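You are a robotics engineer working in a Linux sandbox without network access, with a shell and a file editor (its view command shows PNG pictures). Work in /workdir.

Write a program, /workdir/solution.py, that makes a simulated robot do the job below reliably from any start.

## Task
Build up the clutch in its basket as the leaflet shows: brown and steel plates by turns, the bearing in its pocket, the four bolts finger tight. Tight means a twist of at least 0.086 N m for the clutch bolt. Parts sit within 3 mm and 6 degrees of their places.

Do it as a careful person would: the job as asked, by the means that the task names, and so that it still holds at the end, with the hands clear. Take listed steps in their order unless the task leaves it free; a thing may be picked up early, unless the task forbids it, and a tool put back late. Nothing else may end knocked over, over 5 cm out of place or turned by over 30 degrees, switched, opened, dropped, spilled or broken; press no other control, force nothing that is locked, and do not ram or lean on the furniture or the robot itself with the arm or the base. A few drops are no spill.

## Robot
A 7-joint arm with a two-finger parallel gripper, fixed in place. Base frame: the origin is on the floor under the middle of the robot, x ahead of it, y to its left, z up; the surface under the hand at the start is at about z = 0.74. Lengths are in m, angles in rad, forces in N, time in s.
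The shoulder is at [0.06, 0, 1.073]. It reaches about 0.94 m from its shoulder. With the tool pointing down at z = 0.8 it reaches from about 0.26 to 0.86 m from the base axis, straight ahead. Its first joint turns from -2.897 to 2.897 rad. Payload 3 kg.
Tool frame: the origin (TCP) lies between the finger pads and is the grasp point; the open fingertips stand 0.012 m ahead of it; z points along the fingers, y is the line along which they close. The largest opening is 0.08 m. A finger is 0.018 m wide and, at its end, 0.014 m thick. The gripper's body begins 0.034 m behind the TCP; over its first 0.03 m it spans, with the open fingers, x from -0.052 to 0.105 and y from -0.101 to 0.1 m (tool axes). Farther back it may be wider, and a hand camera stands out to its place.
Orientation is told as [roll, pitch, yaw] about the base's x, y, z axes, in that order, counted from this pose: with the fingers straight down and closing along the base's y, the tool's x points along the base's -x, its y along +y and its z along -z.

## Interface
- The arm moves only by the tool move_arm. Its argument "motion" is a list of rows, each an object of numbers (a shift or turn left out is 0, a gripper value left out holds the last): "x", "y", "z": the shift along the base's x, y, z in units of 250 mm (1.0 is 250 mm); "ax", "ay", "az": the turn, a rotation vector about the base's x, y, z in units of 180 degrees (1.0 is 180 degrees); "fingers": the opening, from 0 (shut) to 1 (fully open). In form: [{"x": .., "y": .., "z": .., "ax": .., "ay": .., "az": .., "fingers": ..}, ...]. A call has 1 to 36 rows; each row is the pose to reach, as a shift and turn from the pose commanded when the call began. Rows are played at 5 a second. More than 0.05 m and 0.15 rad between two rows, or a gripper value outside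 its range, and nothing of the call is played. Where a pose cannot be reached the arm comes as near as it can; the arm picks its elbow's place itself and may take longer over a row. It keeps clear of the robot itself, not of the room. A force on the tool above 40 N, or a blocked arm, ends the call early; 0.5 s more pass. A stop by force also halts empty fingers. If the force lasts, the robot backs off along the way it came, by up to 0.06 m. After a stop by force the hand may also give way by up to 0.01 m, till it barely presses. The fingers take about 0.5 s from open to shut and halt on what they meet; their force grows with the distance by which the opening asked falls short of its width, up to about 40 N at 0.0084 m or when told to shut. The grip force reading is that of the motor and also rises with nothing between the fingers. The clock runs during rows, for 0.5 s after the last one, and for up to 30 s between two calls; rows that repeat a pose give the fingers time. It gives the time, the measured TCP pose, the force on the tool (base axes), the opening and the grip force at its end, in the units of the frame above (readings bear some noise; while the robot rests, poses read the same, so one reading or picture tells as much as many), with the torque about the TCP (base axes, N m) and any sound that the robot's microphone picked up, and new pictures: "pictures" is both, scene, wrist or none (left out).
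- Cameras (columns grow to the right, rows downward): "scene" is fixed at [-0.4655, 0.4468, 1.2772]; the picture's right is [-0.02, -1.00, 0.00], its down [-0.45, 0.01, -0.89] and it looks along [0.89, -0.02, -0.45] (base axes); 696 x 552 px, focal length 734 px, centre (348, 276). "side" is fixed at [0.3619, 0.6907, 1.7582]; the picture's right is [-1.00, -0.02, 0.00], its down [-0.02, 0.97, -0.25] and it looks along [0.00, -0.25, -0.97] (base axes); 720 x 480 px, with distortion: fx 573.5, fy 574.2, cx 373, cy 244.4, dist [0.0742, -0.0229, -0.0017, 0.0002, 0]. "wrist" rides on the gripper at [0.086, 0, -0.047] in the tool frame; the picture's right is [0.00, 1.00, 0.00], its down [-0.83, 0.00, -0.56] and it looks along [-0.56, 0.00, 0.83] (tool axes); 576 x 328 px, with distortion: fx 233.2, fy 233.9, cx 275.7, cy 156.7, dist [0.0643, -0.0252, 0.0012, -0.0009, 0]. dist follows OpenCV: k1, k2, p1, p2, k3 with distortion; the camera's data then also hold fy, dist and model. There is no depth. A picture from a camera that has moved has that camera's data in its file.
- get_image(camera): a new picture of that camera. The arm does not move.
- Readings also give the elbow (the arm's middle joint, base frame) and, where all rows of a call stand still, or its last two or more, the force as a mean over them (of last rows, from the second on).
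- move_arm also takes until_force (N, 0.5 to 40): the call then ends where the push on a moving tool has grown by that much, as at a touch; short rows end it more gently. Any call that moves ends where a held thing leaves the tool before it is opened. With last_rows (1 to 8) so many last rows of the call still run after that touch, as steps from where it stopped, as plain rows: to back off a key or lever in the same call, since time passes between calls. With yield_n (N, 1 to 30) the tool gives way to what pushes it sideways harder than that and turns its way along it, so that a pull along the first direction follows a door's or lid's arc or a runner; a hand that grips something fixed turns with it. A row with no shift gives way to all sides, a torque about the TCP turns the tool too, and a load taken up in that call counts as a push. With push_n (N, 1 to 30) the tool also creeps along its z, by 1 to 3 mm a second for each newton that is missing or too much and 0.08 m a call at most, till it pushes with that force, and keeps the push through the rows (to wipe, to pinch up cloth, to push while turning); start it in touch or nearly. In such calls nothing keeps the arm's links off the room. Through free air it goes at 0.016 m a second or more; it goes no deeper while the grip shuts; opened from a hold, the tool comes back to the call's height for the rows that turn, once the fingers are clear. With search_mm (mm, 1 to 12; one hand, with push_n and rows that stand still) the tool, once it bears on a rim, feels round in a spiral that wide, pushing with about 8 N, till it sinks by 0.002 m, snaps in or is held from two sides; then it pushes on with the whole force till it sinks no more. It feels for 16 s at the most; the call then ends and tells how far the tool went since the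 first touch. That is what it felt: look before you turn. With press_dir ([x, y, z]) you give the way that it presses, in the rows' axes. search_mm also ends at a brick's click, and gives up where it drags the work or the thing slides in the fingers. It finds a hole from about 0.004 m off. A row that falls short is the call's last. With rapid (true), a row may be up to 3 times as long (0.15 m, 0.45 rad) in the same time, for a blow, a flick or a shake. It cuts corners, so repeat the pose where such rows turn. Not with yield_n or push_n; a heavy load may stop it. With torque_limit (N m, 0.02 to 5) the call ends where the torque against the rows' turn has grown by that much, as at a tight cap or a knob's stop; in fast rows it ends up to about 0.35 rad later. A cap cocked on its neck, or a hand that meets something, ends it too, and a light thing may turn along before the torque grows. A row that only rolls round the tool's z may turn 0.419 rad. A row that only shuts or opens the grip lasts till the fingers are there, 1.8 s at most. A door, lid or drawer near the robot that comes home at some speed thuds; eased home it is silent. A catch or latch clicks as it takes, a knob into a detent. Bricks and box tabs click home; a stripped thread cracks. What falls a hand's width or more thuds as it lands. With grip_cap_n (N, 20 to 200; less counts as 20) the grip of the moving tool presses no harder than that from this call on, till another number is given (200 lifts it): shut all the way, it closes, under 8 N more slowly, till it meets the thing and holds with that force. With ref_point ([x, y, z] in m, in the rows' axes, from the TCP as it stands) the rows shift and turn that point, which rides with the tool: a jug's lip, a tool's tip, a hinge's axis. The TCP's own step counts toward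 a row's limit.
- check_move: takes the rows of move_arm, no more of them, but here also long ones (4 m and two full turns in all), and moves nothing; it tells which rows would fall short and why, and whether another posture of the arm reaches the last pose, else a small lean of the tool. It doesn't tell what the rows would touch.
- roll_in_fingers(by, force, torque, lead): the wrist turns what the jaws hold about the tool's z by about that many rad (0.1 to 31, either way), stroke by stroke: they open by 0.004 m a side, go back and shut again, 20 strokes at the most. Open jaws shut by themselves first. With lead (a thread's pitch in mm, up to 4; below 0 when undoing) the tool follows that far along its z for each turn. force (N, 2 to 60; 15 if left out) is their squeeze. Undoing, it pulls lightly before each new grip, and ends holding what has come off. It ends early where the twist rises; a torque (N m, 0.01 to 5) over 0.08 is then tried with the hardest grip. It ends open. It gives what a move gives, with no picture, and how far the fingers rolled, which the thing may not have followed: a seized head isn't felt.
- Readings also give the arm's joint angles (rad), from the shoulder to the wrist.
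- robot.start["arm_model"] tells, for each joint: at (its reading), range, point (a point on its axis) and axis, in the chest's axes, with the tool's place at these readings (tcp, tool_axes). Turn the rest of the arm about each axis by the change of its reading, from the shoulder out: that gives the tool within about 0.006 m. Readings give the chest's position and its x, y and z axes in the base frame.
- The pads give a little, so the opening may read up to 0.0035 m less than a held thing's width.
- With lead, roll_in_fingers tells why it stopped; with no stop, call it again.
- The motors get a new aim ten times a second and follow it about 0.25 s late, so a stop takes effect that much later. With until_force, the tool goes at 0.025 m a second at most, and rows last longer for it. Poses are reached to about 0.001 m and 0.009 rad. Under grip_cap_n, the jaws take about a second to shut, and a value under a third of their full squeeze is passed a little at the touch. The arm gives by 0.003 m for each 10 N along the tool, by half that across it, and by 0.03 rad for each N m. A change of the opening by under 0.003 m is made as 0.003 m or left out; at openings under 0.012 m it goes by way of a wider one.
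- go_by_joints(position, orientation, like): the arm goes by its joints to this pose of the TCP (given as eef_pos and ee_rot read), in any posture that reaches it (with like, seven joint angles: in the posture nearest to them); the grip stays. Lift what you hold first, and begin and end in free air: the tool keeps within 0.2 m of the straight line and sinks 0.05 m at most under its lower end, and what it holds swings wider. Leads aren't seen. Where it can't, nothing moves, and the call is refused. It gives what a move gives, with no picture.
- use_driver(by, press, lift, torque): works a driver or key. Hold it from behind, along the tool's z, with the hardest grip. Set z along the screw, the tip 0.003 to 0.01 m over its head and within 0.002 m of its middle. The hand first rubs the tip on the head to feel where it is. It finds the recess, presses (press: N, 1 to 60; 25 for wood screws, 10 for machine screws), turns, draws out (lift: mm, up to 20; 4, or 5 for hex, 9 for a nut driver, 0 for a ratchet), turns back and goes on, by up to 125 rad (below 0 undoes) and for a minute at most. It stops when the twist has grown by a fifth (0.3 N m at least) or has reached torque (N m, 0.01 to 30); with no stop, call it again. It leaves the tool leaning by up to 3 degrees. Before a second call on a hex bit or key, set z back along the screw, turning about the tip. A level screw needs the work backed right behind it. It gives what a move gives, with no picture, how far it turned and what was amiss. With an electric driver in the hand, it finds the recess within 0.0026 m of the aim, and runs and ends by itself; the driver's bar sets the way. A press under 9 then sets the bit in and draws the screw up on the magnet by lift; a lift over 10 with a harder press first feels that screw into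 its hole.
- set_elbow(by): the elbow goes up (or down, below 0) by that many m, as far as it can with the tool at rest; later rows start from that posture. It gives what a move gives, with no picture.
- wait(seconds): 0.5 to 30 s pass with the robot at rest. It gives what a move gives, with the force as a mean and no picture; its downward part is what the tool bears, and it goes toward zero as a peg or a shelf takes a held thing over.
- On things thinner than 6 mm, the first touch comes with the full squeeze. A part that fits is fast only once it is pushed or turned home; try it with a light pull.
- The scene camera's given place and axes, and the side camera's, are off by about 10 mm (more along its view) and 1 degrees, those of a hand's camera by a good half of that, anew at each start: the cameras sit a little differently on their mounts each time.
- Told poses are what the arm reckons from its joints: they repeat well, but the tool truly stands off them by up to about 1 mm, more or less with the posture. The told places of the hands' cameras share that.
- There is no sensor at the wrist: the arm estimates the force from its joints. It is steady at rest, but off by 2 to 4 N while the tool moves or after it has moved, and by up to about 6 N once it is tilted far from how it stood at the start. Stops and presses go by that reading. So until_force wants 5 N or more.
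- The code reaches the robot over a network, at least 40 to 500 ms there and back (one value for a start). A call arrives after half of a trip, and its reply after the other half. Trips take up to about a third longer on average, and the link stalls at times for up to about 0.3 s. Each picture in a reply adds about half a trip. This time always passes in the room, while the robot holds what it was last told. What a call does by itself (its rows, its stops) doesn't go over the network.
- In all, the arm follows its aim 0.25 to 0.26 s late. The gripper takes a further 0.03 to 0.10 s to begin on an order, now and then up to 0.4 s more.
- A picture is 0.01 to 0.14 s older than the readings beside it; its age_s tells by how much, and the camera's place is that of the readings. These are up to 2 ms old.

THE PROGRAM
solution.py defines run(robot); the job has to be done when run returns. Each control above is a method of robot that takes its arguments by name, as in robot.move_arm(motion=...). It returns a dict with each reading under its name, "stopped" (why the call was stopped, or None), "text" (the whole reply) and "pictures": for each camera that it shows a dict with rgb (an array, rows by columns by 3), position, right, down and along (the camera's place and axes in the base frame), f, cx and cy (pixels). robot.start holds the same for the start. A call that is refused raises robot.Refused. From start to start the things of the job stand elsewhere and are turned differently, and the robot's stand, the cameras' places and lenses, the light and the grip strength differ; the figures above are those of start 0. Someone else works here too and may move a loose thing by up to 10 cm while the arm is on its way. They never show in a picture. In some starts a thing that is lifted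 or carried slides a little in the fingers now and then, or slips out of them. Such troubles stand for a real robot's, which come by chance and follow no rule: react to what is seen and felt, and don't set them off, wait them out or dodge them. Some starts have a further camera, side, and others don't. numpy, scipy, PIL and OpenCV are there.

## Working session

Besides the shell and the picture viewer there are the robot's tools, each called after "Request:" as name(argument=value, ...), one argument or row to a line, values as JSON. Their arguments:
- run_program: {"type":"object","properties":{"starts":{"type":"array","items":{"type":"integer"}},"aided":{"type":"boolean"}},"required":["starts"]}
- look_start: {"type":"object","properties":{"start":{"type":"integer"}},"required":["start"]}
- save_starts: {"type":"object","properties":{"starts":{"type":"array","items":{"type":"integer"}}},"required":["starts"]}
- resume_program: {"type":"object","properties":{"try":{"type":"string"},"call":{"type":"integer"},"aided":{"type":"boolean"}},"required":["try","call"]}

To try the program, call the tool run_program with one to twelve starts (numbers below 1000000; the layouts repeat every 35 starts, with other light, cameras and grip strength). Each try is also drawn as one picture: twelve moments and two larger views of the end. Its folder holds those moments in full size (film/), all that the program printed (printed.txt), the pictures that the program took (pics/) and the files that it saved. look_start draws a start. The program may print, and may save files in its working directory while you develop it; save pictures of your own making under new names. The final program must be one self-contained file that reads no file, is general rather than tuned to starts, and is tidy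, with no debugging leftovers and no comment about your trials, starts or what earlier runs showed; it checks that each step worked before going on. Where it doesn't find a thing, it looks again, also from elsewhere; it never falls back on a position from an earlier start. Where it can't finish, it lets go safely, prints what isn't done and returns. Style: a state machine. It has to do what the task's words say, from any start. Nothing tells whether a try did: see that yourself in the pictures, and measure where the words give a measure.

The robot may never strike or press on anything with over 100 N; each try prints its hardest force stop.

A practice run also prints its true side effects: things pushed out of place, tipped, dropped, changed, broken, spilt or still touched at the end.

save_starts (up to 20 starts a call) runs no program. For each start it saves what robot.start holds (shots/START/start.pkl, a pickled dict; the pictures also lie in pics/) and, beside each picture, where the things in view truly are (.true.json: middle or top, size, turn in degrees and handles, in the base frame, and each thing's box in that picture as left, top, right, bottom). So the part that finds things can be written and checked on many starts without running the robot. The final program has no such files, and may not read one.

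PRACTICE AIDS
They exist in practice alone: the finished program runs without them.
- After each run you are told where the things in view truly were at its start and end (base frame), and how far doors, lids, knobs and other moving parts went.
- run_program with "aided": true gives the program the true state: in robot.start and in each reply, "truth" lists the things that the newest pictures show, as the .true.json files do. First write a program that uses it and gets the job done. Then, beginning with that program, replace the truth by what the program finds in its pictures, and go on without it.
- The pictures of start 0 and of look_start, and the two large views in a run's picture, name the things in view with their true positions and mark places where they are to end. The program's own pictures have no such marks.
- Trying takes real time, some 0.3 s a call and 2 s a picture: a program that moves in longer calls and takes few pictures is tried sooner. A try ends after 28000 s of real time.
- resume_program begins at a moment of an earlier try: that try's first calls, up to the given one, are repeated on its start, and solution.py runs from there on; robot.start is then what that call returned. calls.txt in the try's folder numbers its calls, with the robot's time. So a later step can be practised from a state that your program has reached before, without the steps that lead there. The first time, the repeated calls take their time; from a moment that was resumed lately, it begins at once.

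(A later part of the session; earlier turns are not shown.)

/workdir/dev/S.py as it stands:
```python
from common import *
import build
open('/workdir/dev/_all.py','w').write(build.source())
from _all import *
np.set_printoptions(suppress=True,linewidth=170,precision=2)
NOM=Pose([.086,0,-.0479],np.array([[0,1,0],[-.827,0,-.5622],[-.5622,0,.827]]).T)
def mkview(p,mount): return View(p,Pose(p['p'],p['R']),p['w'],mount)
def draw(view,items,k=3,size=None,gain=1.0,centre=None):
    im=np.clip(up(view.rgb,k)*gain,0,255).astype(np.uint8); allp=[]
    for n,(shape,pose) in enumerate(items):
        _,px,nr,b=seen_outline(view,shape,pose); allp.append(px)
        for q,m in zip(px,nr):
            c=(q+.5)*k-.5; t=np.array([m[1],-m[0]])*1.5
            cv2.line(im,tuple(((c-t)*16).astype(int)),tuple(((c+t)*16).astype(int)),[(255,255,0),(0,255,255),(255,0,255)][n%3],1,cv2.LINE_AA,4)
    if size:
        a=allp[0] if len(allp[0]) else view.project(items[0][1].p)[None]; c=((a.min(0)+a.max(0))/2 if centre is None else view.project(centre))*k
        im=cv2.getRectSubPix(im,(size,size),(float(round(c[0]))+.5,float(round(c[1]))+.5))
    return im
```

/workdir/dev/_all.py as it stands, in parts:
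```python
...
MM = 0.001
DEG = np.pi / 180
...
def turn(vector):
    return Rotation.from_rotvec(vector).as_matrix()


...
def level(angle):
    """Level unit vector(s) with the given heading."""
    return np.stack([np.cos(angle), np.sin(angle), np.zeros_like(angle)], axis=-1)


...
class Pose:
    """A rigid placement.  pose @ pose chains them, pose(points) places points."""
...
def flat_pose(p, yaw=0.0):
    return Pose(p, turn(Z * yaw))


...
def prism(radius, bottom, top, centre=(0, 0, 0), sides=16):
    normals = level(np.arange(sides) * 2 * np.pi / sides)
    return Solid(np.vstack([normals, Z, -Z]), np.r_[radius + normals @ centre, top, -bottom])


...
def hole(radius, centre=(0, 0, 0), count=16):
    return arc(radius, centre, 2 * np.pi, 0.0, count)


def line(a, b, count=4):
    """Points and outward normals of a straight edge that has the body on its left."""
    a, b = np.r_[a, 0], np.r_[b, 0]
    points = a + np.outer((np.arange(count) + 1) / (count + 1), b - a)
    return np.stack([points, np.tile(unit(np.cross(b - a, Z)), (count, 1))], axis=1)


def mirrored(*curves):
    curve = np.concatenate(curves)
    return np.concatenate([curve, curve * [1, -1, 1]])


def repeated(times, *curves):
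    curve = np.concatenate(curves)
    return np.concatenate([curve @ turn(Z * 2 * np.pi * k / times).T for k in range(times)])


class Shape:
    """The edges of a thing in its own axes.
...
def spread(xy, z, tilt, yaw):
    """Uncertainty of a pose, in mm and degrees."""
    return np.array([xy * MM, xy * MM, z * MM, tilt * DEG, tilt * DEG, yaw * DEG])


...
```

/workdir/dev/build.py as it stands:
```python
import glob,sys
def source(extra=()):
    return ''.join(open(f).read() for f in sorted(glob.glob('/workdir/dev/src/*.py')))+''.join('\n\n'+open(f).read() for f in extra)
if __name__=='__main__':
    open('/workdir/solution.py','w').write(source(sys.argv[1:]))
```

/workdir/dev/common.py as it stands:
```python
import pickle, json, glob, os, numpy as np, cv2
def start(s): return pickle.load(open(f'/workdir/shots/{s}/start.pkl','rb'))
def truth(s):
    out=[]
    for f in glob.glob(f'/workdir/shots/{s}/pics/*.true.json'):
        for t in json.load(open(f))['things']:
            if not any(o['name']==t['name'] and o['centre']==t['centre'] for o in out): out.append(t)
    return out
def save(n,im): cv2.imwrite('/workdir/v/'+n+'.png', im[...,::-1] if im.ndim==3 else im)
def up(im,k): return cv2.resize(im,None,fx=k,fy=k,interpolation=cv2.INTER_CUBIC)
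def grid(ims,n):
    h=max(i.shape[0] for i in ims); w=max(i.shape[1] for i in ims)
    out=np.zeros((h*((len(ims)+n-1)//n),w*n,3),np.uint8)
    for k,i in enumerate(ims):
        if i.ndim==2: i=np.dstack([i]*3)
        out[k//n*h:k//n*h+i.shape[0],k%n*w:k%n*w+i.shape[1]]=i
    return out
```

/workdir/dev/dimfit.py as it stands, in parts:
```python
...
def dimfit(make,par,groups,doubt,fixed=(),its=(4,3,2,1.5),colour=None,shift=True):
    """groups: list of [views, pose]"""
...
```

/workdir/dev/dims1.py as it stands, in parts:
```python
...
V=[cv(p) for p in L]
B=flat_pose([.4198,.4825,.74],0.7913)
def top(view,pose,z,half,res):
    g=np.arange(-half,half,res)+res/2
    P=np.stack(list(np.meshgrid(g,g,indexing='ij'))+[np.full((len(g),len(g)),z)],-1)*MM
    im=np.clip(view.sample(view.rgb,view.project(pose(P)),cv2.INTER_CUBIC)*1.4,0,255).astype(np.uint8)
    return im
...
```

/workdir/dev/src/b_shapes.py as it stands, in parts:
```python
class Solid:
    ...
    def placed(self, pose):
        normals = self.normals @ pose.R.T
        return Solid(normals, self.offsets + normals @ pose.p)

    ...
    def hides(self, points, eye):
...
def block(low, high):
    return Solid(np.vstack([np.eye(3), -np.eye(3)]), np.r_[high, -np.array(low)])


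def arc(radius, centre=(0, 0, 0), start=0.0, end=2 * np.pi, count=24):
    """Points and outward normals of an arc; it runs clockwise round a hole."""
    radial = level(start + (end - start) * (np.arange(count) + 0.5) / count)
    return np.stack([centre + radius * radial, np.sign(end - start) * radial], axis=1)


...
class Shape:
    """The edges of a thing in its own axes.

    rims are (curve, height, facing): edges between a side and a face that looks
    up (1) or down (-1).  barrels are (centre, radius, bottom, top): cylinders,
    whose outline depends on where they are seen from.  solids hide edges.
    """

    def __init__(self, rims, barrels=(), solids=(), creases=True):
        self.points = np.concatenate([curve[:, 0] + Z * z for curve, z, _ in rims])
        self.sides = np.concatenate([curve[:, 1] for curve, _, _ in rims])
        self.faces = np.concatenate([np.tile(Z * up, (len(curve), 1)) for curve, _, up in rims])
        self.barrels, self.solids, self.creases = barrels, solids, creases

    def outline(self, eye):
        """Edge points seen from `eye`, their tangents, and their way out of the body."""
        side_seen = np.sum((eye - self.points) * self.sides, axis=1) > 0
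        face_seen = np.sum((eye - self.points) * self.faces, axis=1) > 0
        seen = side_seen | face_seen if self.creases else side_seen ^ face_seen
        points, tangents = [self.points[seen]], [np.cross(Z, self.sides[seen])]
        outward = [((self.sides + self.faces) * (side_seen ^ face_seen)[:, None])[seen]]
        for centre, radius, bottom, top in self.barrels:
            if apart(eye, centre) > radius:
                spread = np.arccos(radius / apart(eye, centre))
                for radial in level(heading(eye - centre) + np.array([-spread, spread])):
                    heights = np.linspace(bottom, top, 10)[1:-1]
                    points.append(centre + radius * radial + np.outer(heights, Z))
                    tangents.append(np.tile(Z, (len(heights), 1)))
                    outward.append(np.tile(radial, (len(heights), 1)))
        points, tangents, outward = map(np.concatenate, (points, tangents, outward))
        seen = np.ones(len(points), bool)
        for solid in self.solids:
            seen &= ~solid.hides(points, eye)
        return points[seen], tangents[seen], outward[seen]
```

View /workdir/v/a.png

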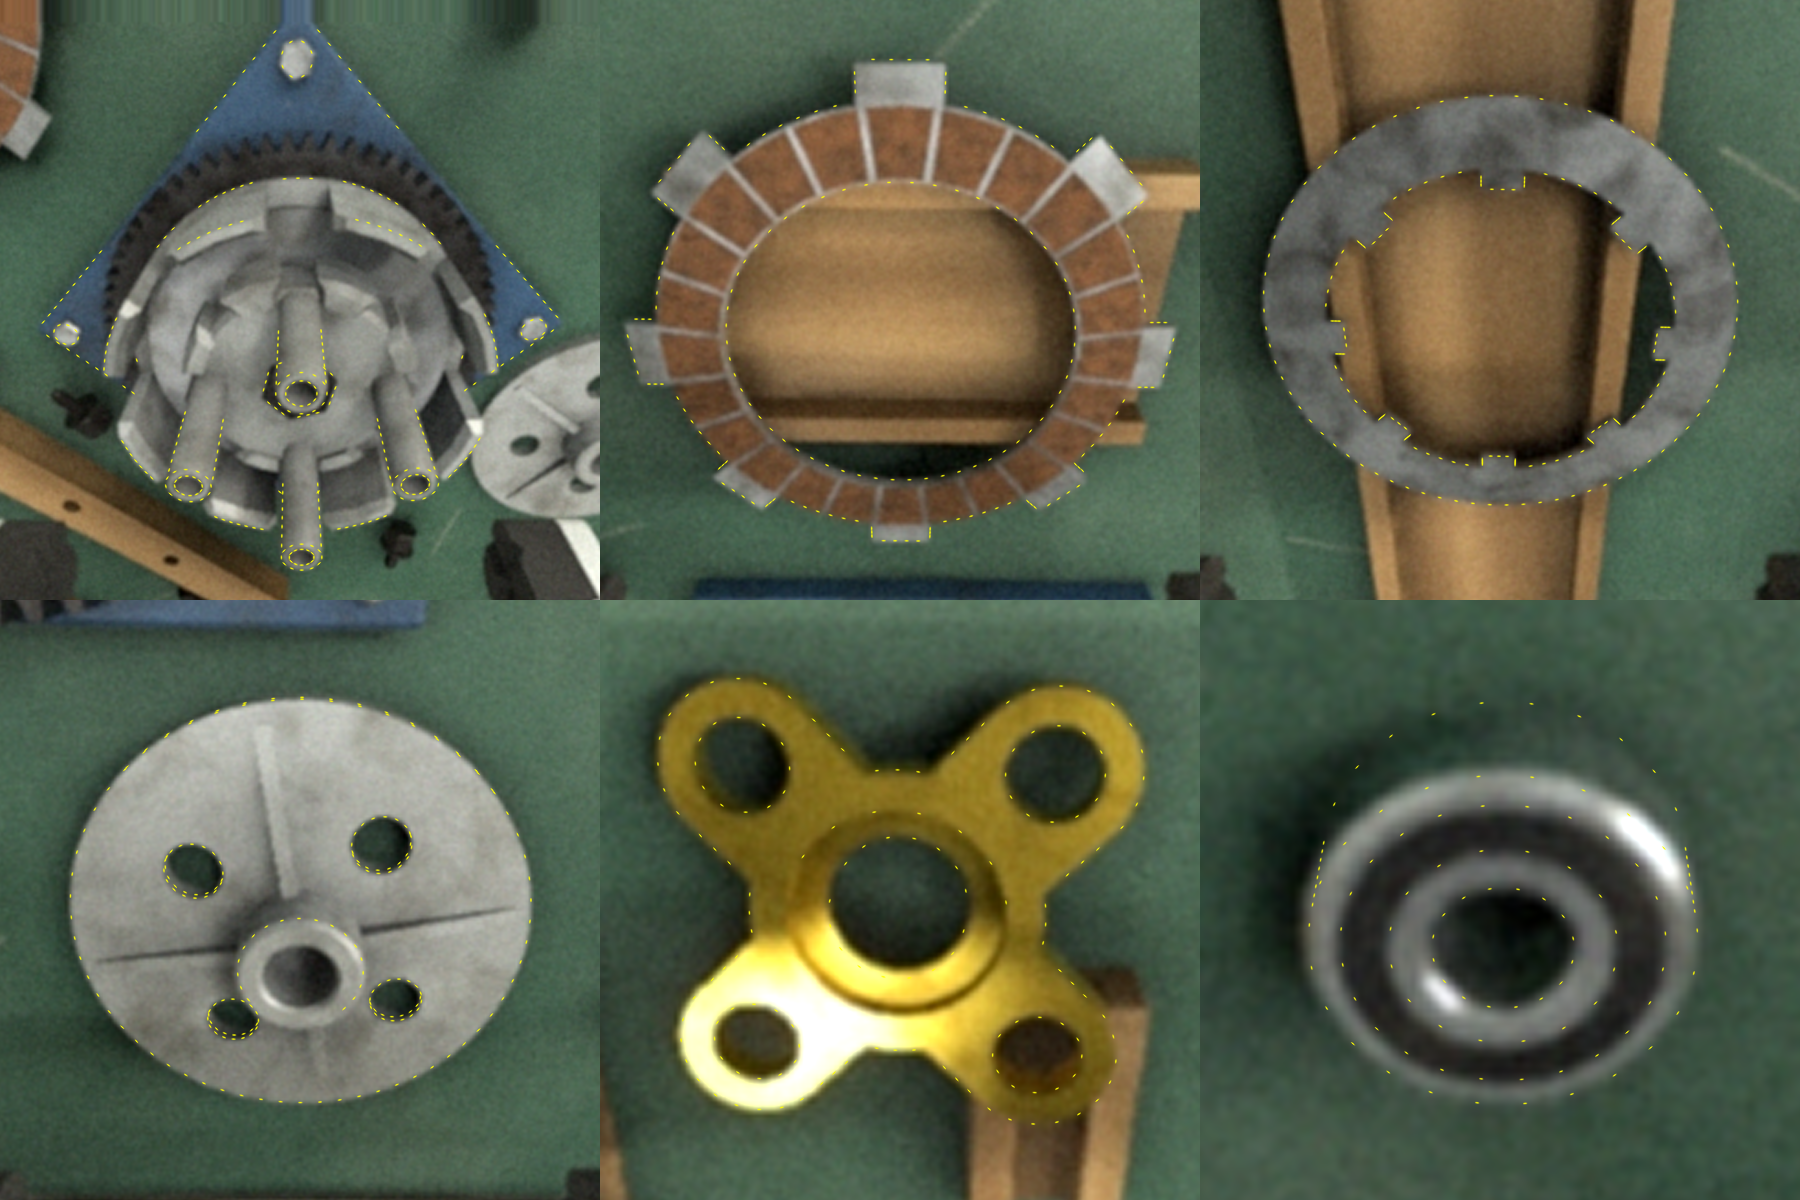

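```bash
cd /workdir/dev; cat > dims3.py <<'E'
from dims1 import *
from dimfit import *
def friction(ro,ri,rt,wt,h):
    a=np.arcsin(8.5/45)
    c=repeated(8,arc(ro*MM,start=a,end=np.pi/4-a,count=6),line((rt*MM,-wt*MM),(rt*MM,wt*MM),4),mirrored(line((.046,-wt*MM),(.051,-wt*MM),3)),arc(ri*MM,start=np.pi/4,end=0,count=7))
    return Shape([(c,h*MM,1)])
def steel(ro,ri,rt,wt,h):
    a=np.arcsin(5.5/33)
    c=repeated(8,arc(ro*MM,start=0,end=np.pi/4,count=9),line((rt*MM,wt*MM),(rt*MM,-wt*MM),3),mirrored(line((.0303,-wt*MM),(.0328,-wt*MM),3)),arc(ri*MM,start=np.pi/4-a,end=a,count=5))
    return Shape([(c,h*MM,1)])
def pressure(ro,h,rh,rb,ri,H,rp):
    P=rp*MM*level(np.arange(4)*np.pi/2+np.pi/4)
    return Shape([(arc(ro*MM,count=60),h*MM,1),(repeated(4,hole(rh*MM,P[0])),h*MM,1),(np.r_[arc(rb*MM),hole(ri*MM)],H*MM,1)],solids=[prism(.0098,.004,.017)])
def lifter(ra,rh,hb,rk,ri,h,zk,rp):
    c=np.array([rp*MM,0,0]); R=turn(Z*np.pi/4)
    o=repeated(4,np.concatenate([arc(ra*MM,c,-np.pi/2,np.pi/2,10),mirrored(line((.016,-ra*MM),(.025,-ra*MM),3)),hole(rh*MM,c,12)])@R.T,arc(hb*MM,start=-.2,end=.2,count=3))
    return Shape([(o,h*MM,1),(hole(rk*MM),h*MM,1),(hole(ri*MM),zk*MM,1)])
def spring(ro,ri,h,rb,hb):
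    return Shape([(np.r_[arc(ro*MM),hole(ri*MM)],h*MM,1),(arc(ro*MM),hb*MM,-1)],[(np.zeros(3),rb*MM,-h*MM,h*MM)])
for make,par,idx,pose,d in [(friction,dict(ro=45.5,ri=33.5,rt=51.5,wt=7,h=1),(11,12,13),flat_pose([.325,.377,.7515],-45*DEG),spread(2,2,.3,2)),
  (steel,dict(ro=45,ri=33.5,rt=30,wt=3.5,h=1),(29,30,31,32),flat_pose([.553,.299,.751],-46*DEG),spread(2,2,.3,2)),
  (pressure,dict(ro=45,h=4,rh=5.5,rb=10,ri=6,H=19,rp=25),(20,21,22),flat_pose([.473,.596,.74],-126*DEG),spread(2,2,.3,2)),
  (lifter,dict(ra=9,rh=5,hb=17,rk=13,ri=9,h=3,zk=-1,rp=25),(14,15,16),Pose([.225,.413,.749],turn(X*12*DEG)@turn(Z*-45*DEG)),spread(2,2,5,2)),
  (spring,dict(ro=8.3,ri=6,rb=8.3,h=11,hb=-11),(17,18,19,8,9),flat_pose([.324,.541,.752]),spread(2,1,.3,.01))]:
    g=[[[V[i] for i in idx],pose]]
    sh=dimfit(make,par,g,d,fixed=('h',))
# bench map in basket frame
im=top(V[0],B,10,330,.5); 
for k in range(-300,301,50):
    q=int((k+330)*2); cv2.line(im,(q,0),(q,1320),(255,255,0),1); cv2.line(im,(0,q),(1320,q),(255,255,0),1)
    cv2.putText(im,str(k),(q+2,215),0,.5,(255,255,255)); cv2.putText(im,str(k),(2,q-2),0,.5,(255,255,255))
b=top(V[9],flat_pose(B([-.034,-.083,0]),B.yaw),8,20,.08)
b=np.clip(b*1.5,0,255).astype(np.uint8)
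for k in range(-20,21,5):
    q=int((k+20)/.08); cv2.line(b,(q,0),(q,500),(255,255,0),1); cv2.line(b,(0,q),(500,q),(255,255,0),1)
save('a',np.hstack([im[200:1200],np.vstack([b,draw(V[18],[(sh,g[0][1])],8,500,1.4)])]))
E
python3 dims3.py
```

```text
friction ro=46.09(0.05) ri=33.41(0.04) rt=51.51(0.06) wt=6.91(0.04) q 0.7 [324.26 377.76 751.98] -44.46 0.17
steel ro=44.91(0.03) ri=33.60(0.03) rt=30.12(0.04) wt=3.66(0.03) q 0.8 [552.76 300.31 751.61] -45.27 0.16
pressure ro=45.14(0.06) rh=5.44(0.03) rb=11.98(0.06) ri=6.97(0.06) H=17.07(0.14) rp=25.00(0.05) q 0.84 [471.93 596.35 741.09] -125.81 0.25
lifter ra=9.61(0.03) rh=5.38(0.03) hb=17.62(0.07) rk=13.08(0.07) ri=8.67(0.05) zk=-1.32(0.22) rp=24.79(0.04) q 0.87 [224.37 413.56 750.26] -44.3 11.77
spring ro=8.35(0.04) ri=6.26(0.06) rb=8.26(0.05) hb=-10.64(0.23) q 0.71 [323.71 541.04 752.62] -0.0 0.16
```

View /workdir/v/a.png

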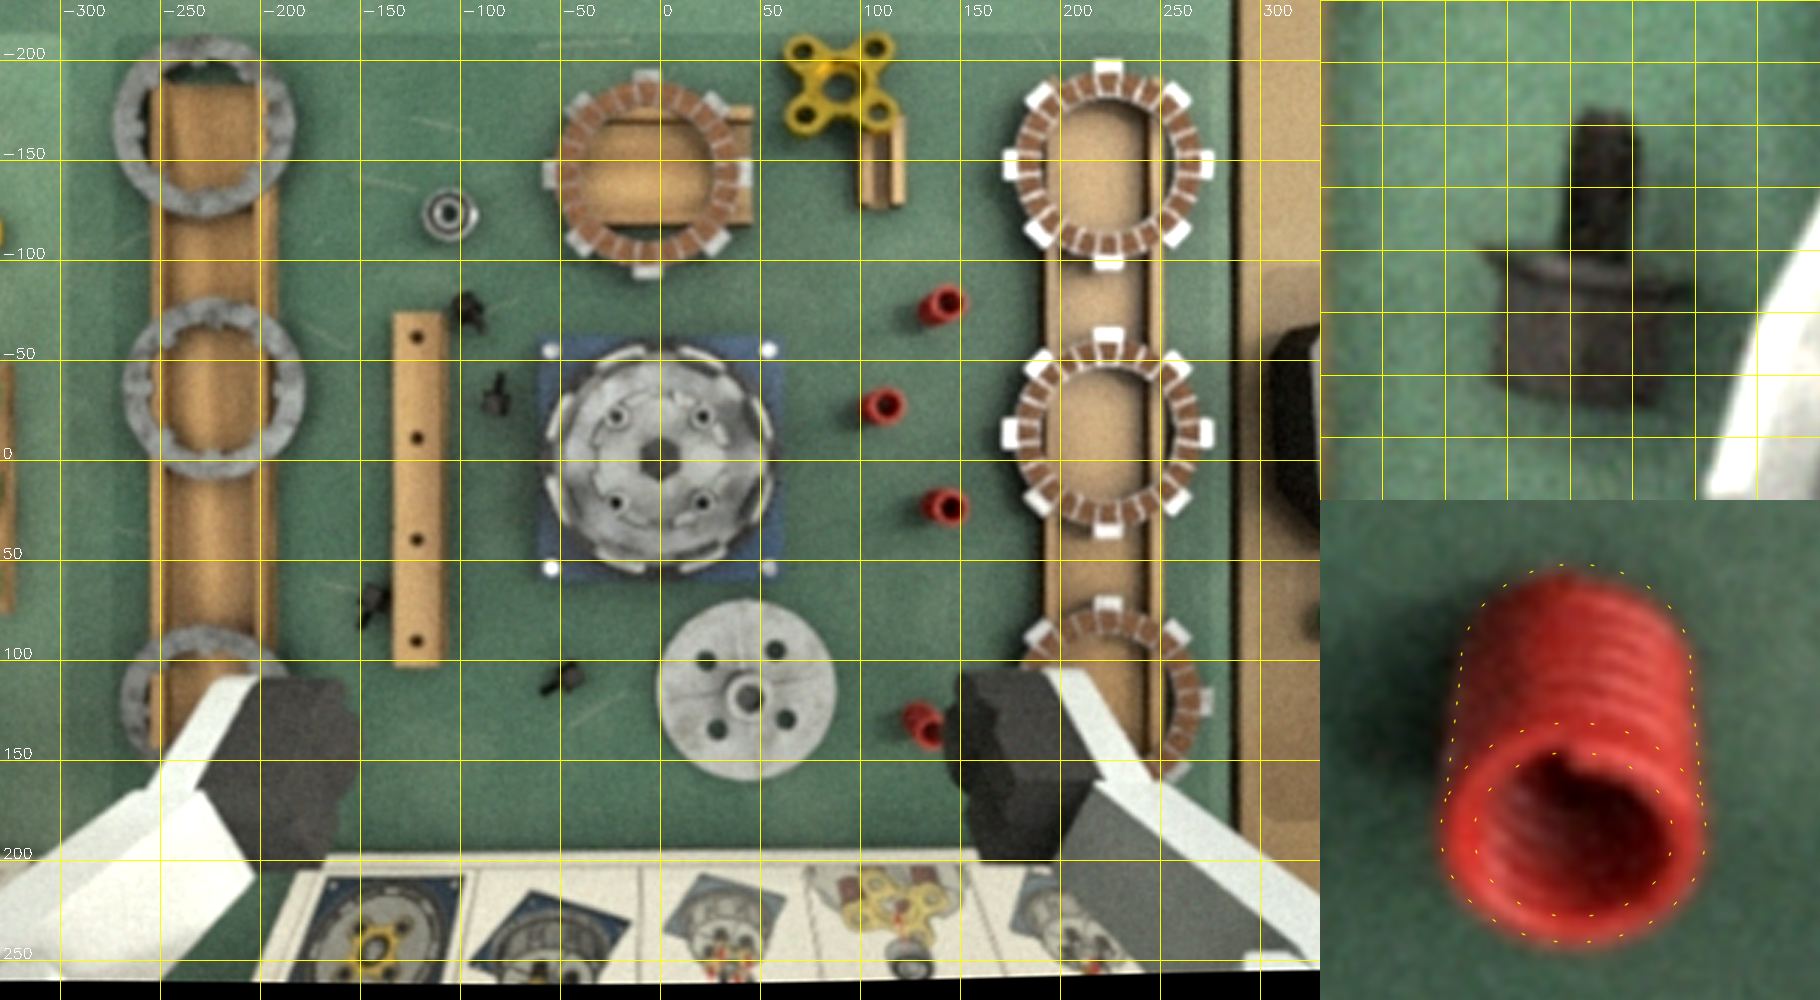

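```bash
cd /workdir/dev; cat > src/c_parts.py <<'E'


# ------------------------------------------------------- the clutch's parts

POSTS = 25 * MM * level((45 + 90 * np.arange(4)) * DEG)
POST_RADIUS, POST_TOP = 5 * MM, 78.4 * MM
WALL_TOP, HUB_TOP = 50 * MM, 41 * MM
BASE_HALF = 61.7 * MM
BOLT_TIP, BOLT_FLANGE, BOLT_TOP = -12.3 * MM, 1.5 * MM, 10.5 * MM   # from under the flange
ORIGIN = np.zeros(3)


def basket_shape():
    sides = repeated(4, mirrored(line((BASE_HALF, 20 * MM), (BASE_HALF, BASE_HALF), 10)))
    heads = repeated(4, arc(3.8 * MM, (54 * MM, 54 * MM, 0), count=8))
    walls = repeated(8, arc(51.1 * MM, start=12.5 * DEG, end=32.5 * DEG, count=7))
    tops = repeated(4, arc(POST_RADIUS, POSTS[0], count=14), hole(3.03 * MM, POSTS[0], 12))
    wall = block((0.0445, -0.0115, 0.02), (0.0495, 0.0115, 0.0495))
    solids = [prism(0.058, 0.008, 0.018), prism(0.0495, 0.018, 0.021), prism(0.031, 0.02, 0.04)]
    solids += [prism(4.5 * MM, 0.04, POST_TOP, post, 8) for post in POSTS]
    solids += [wall.placed(flat_pose(ORIGIN, (22.5 + 45 * k) * DEG)) for k in range(8)]
    rims = [(sides, 7.5 * MM, 1), (heads, 11.2 * MM, 1), (walls, WALL_TOP, 1),
            (walls, 19 * MM, -1), (tops, POST_TOP, 1)]
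    return Shape(rims, [(post, POST_RADIUS, 0.052, POST_TOP) for post in POSTS], solids)


def brown_plate_shape():
    return Shape([(repeated(
        8, arc(45.8 * MM, start=11 * DEG, end=34 * DEG, count=6),
        arc(33.4 * MM, start=45 * DEG, end=0, count=7),
        line((51.4 * MM, -6.9 * MM), (51.4 * MM, 6.9 * MM)),
        mirrored(line((46 * MM, -6.9 * MM), (51 * MM, -6.9 * MM), 3))), 0, 1)])


def steel_plate_shape():
    return Shape([(repeated(
        8, arc(45 * MM, end=45 * DEG, count=9),
        arc(33.7 * MM, start=35.5 * DEG, end=9.5 * DEG, count=5),
        line((30.2 * MM, 3.65 * MM), (30.2 * MM, -3.65 * MM), 3),
        mirrored(line((30.3 * MM, -3.65 * MM), (32.8 * MM, -3.65 * MM), 3))), 0, 1)])


def pressure_plate_shape():
    face = np.r_[arc(45.2 * MM, count=60), repeated(4, hole(5.5 * MM, POSTS[0]))]
    boss = np.r_[arc(12 * MM), hole(7 * MM)]
    return Shape([(face, 0, 1), (boss, 13.1 * MM, 1)], solids=[prism(11.3 * MM, 0, 13 * MM)])


def lifter_shape():
    end = 24.9 * MM * X
    arm = np.r_[arc(9.6 * MM, end, -90 * DEG, 90 * DEG, 10), hole(5.4 * MM, end, 12),
                mirrored(line((16 * MM, -9.6 * MM), (25 * MM, -9.6 * MM), 3))]
    face = repeated(4, arm @ turn(Z * 45 * DEG).T, arc(17.6 * MM, start=-0.2, end=0.2, count=3))
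    return Shape([(np.r_[face, hole(13.2 * MM)], 0, 1), (hole(8.7 * MM), -4.2 * MM, 1)])


def bearing_shape():
    return Shape([(np.r_[arc(12.8 * MM), hole(10.7 * MM, count=24), arc(7.5 * MM, count=16),
                         hole(4.7 * MM)], 0, 1)])


def spring_shape():
    outer, inner = arc(8.2 * MM), hole(6.2 * MM)
    rims = [(np.r_[outer, inner], 11 * MM * up, up) for up in (1, -1)]
    return Shape(rims, [(ORIGIN, 8.27 * MM, -12 * MM, 12 * MM)], [prism(7.8 * MM, -0.011, 0.011)])


def bolt_shape():
    head, flange, shank = 6.7 * MM, 8 * MM, 2.9 * MM
    rims = [(arc(head), BOLT_TOP, 1), (arc(flange), BOLT_FLANGE - 0.5 * MM, 1),
            (arc(flange), 0, -1), (arc(2.3 * MM, count=12), BOLT_TIP, -1)]
    barrels = [(ORIGIN, head, BOLT_FLANGE, BOLT_TOP), (ORIGIN, shank, BOLT_TIP, 0)]
    solids = [prism(radius - 0.2 * MM, low, high) for _, radius, low, high in barrels]
    return Shape(rims, barrels, solids + [prism(flange - 0.3 * MM, 0, BOLT_FLANGE)], creases=False)


BASKET = basket_shape()
E
python3 - <<'E'
import re
s=open('/workdir/dev/src/b_shapes.py').read()
s=s.replace("""            seen &= ~solid.hides(points, eye)
""","""            seen &= ~solid.hides(points, eye)
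            if not self.creases:
                seen &= ~solid.hides(points, 2 * points - eye)
""").replace("solids hide edges.\n","solids hide edges.\n    Without creases, only the silhouette counts.\n")
open('/workdir/dev/src/b_shapes.py','w').write(s)
E
cat > col0.py <<'E'
from S import *
def bench_colour(rgb):
    log=np.log(cv2.blur(rgb,(5,5)).reshape(-1,3)+4.)
    a,b=log[:,1]-log[:,0],log[:,1]-log[:,2]
    m=(a+b>.3)&(a>.1)&(b>0)
    return np.median(log[m],axis=0),m.mean()
ims=[]
for s in range(35):
    rgb=start(s)['pictures']['wrist']['rgb'].astype(np.float32)
    c,f=bench_colour(rgb); print(s,np.exp(c).round(),(c[1]-c[[0,2]]),round(f,2),end=' | ' if s%3<2 else '\n')
    if s in(0,1,2,3,6,10):
        l=np.log(cv2.GaussianBlur(rgb,(0,0),1)+4)-c
        a=(l[...,0]-l[...,1]).ravel(); b=(l[...,2]-l[...,1]).ravel()
        im=np.full((600,600,3),255,np.uint8)
        for k in np.arange(-2,2.1,.5):
            cv2.line(im,(int(150+k*250),0),(int(150+k*250),600),(200,200,200)); cv2.line(im,(0,int(250-k*250)),(600,int(250-k*250)),(200,200,200))
        for dx in (0,1):
          for dy in (0,1): im[np.clip(250-b*250+dy,0,599).astype(int),np.clip(150+a*250+dx,0,599).astype(int)]=np.clip(rgb.reshape(-1,3)*100/np.exp(c[1]),0,240)
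        ims.append(im)
save('a',grid(ims,3))
E
python3 col0.py
```

```text
0 [66. 85. 69.] [0.25 0.2 ] 0.28 | 1 [51. 68. 61.] [0.29 0.12] 0.26 | 2 [ 83. 112. 101.] [0.3 0.1] 0.3
3 [120. 153. 133.] [0.24 0.14] 0.37 | 4 [74. 99. 87.] [0.29 0.13] 0.33 | 5 [75. 97. 80.] [0.26 0.2 ] 0.17
6 [76. 95. 79.] [0.22 0.18] 0.25 | 7 [113. 143. 117.] [0.24 0.2 ] 0.29 | 8 [ 94. 121. 106.] [0.26 0.14] 0.26
9 [76. 93. 76.] [0.21 0.2 ] 0.26 | 10 [ 84. 107.  89.] [0.24 0.19] 0.34 | 11 [82. 97. 75.] [0.17 0.26] 0.26
12 [ 77. 102.  88.] [0.29 0.15] 0.19 | 13 [79. 98. 80.] [0.22 0.21] 0.22 | 14 [ 86. 110.  93.] [0.25 0.17] 0.09
15 [79. 99. 84.] [0.22 0.16] 0.29 | 16 [103. 130. 112.] [0.24 0.15] 0.16 | 17 [ 84. 110.  97.] [0.28 0.13] 0.38
18 [ 95. 124. 106.] [0.27 0.15] 0.2 | 19 [77. 96. 85.] [0.22 0.13] 0.32 | 20 [ 84. 106.  89.] [0.23 0.18] 0.35
21 [76. 97. 81.] [0.24 0.17] 0.28 | 22 [ 83. 110.  93.] [0.28 0.16] 0.2 | 23 [67. 89. 75.] [0.29 0.18] 0.13
24 [ 95. 122. 109.] [0.25 0.11] 0.23 | 25 [ 81. 111. 100.] [0.31 0.1 ] 0.23 | 26 [ 83. 107.  88.] [0.25 0.19] 0.21
27 [76. 97. 79.] [0.25 0.21] 0.3 | 28 [72. 94. 80.] [0.26 0.17] 0.25 | 29 [103. 130. 109.] [0.23 0.18] 0.28
30 [ 97. 125. 109.] [0.26 0.14] 0.39 | 31 [ 98. 130. 109.] [0.28 0.18] 0.33 | 32 [ 88. 107.  86.] [0.2  0.22] 0.22
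33 [ 97. 121.  98.] [0.22 0.21] 0.34 | 34 [ 92. 118. 100.] [0.25 0.17] 0.25 | 
```

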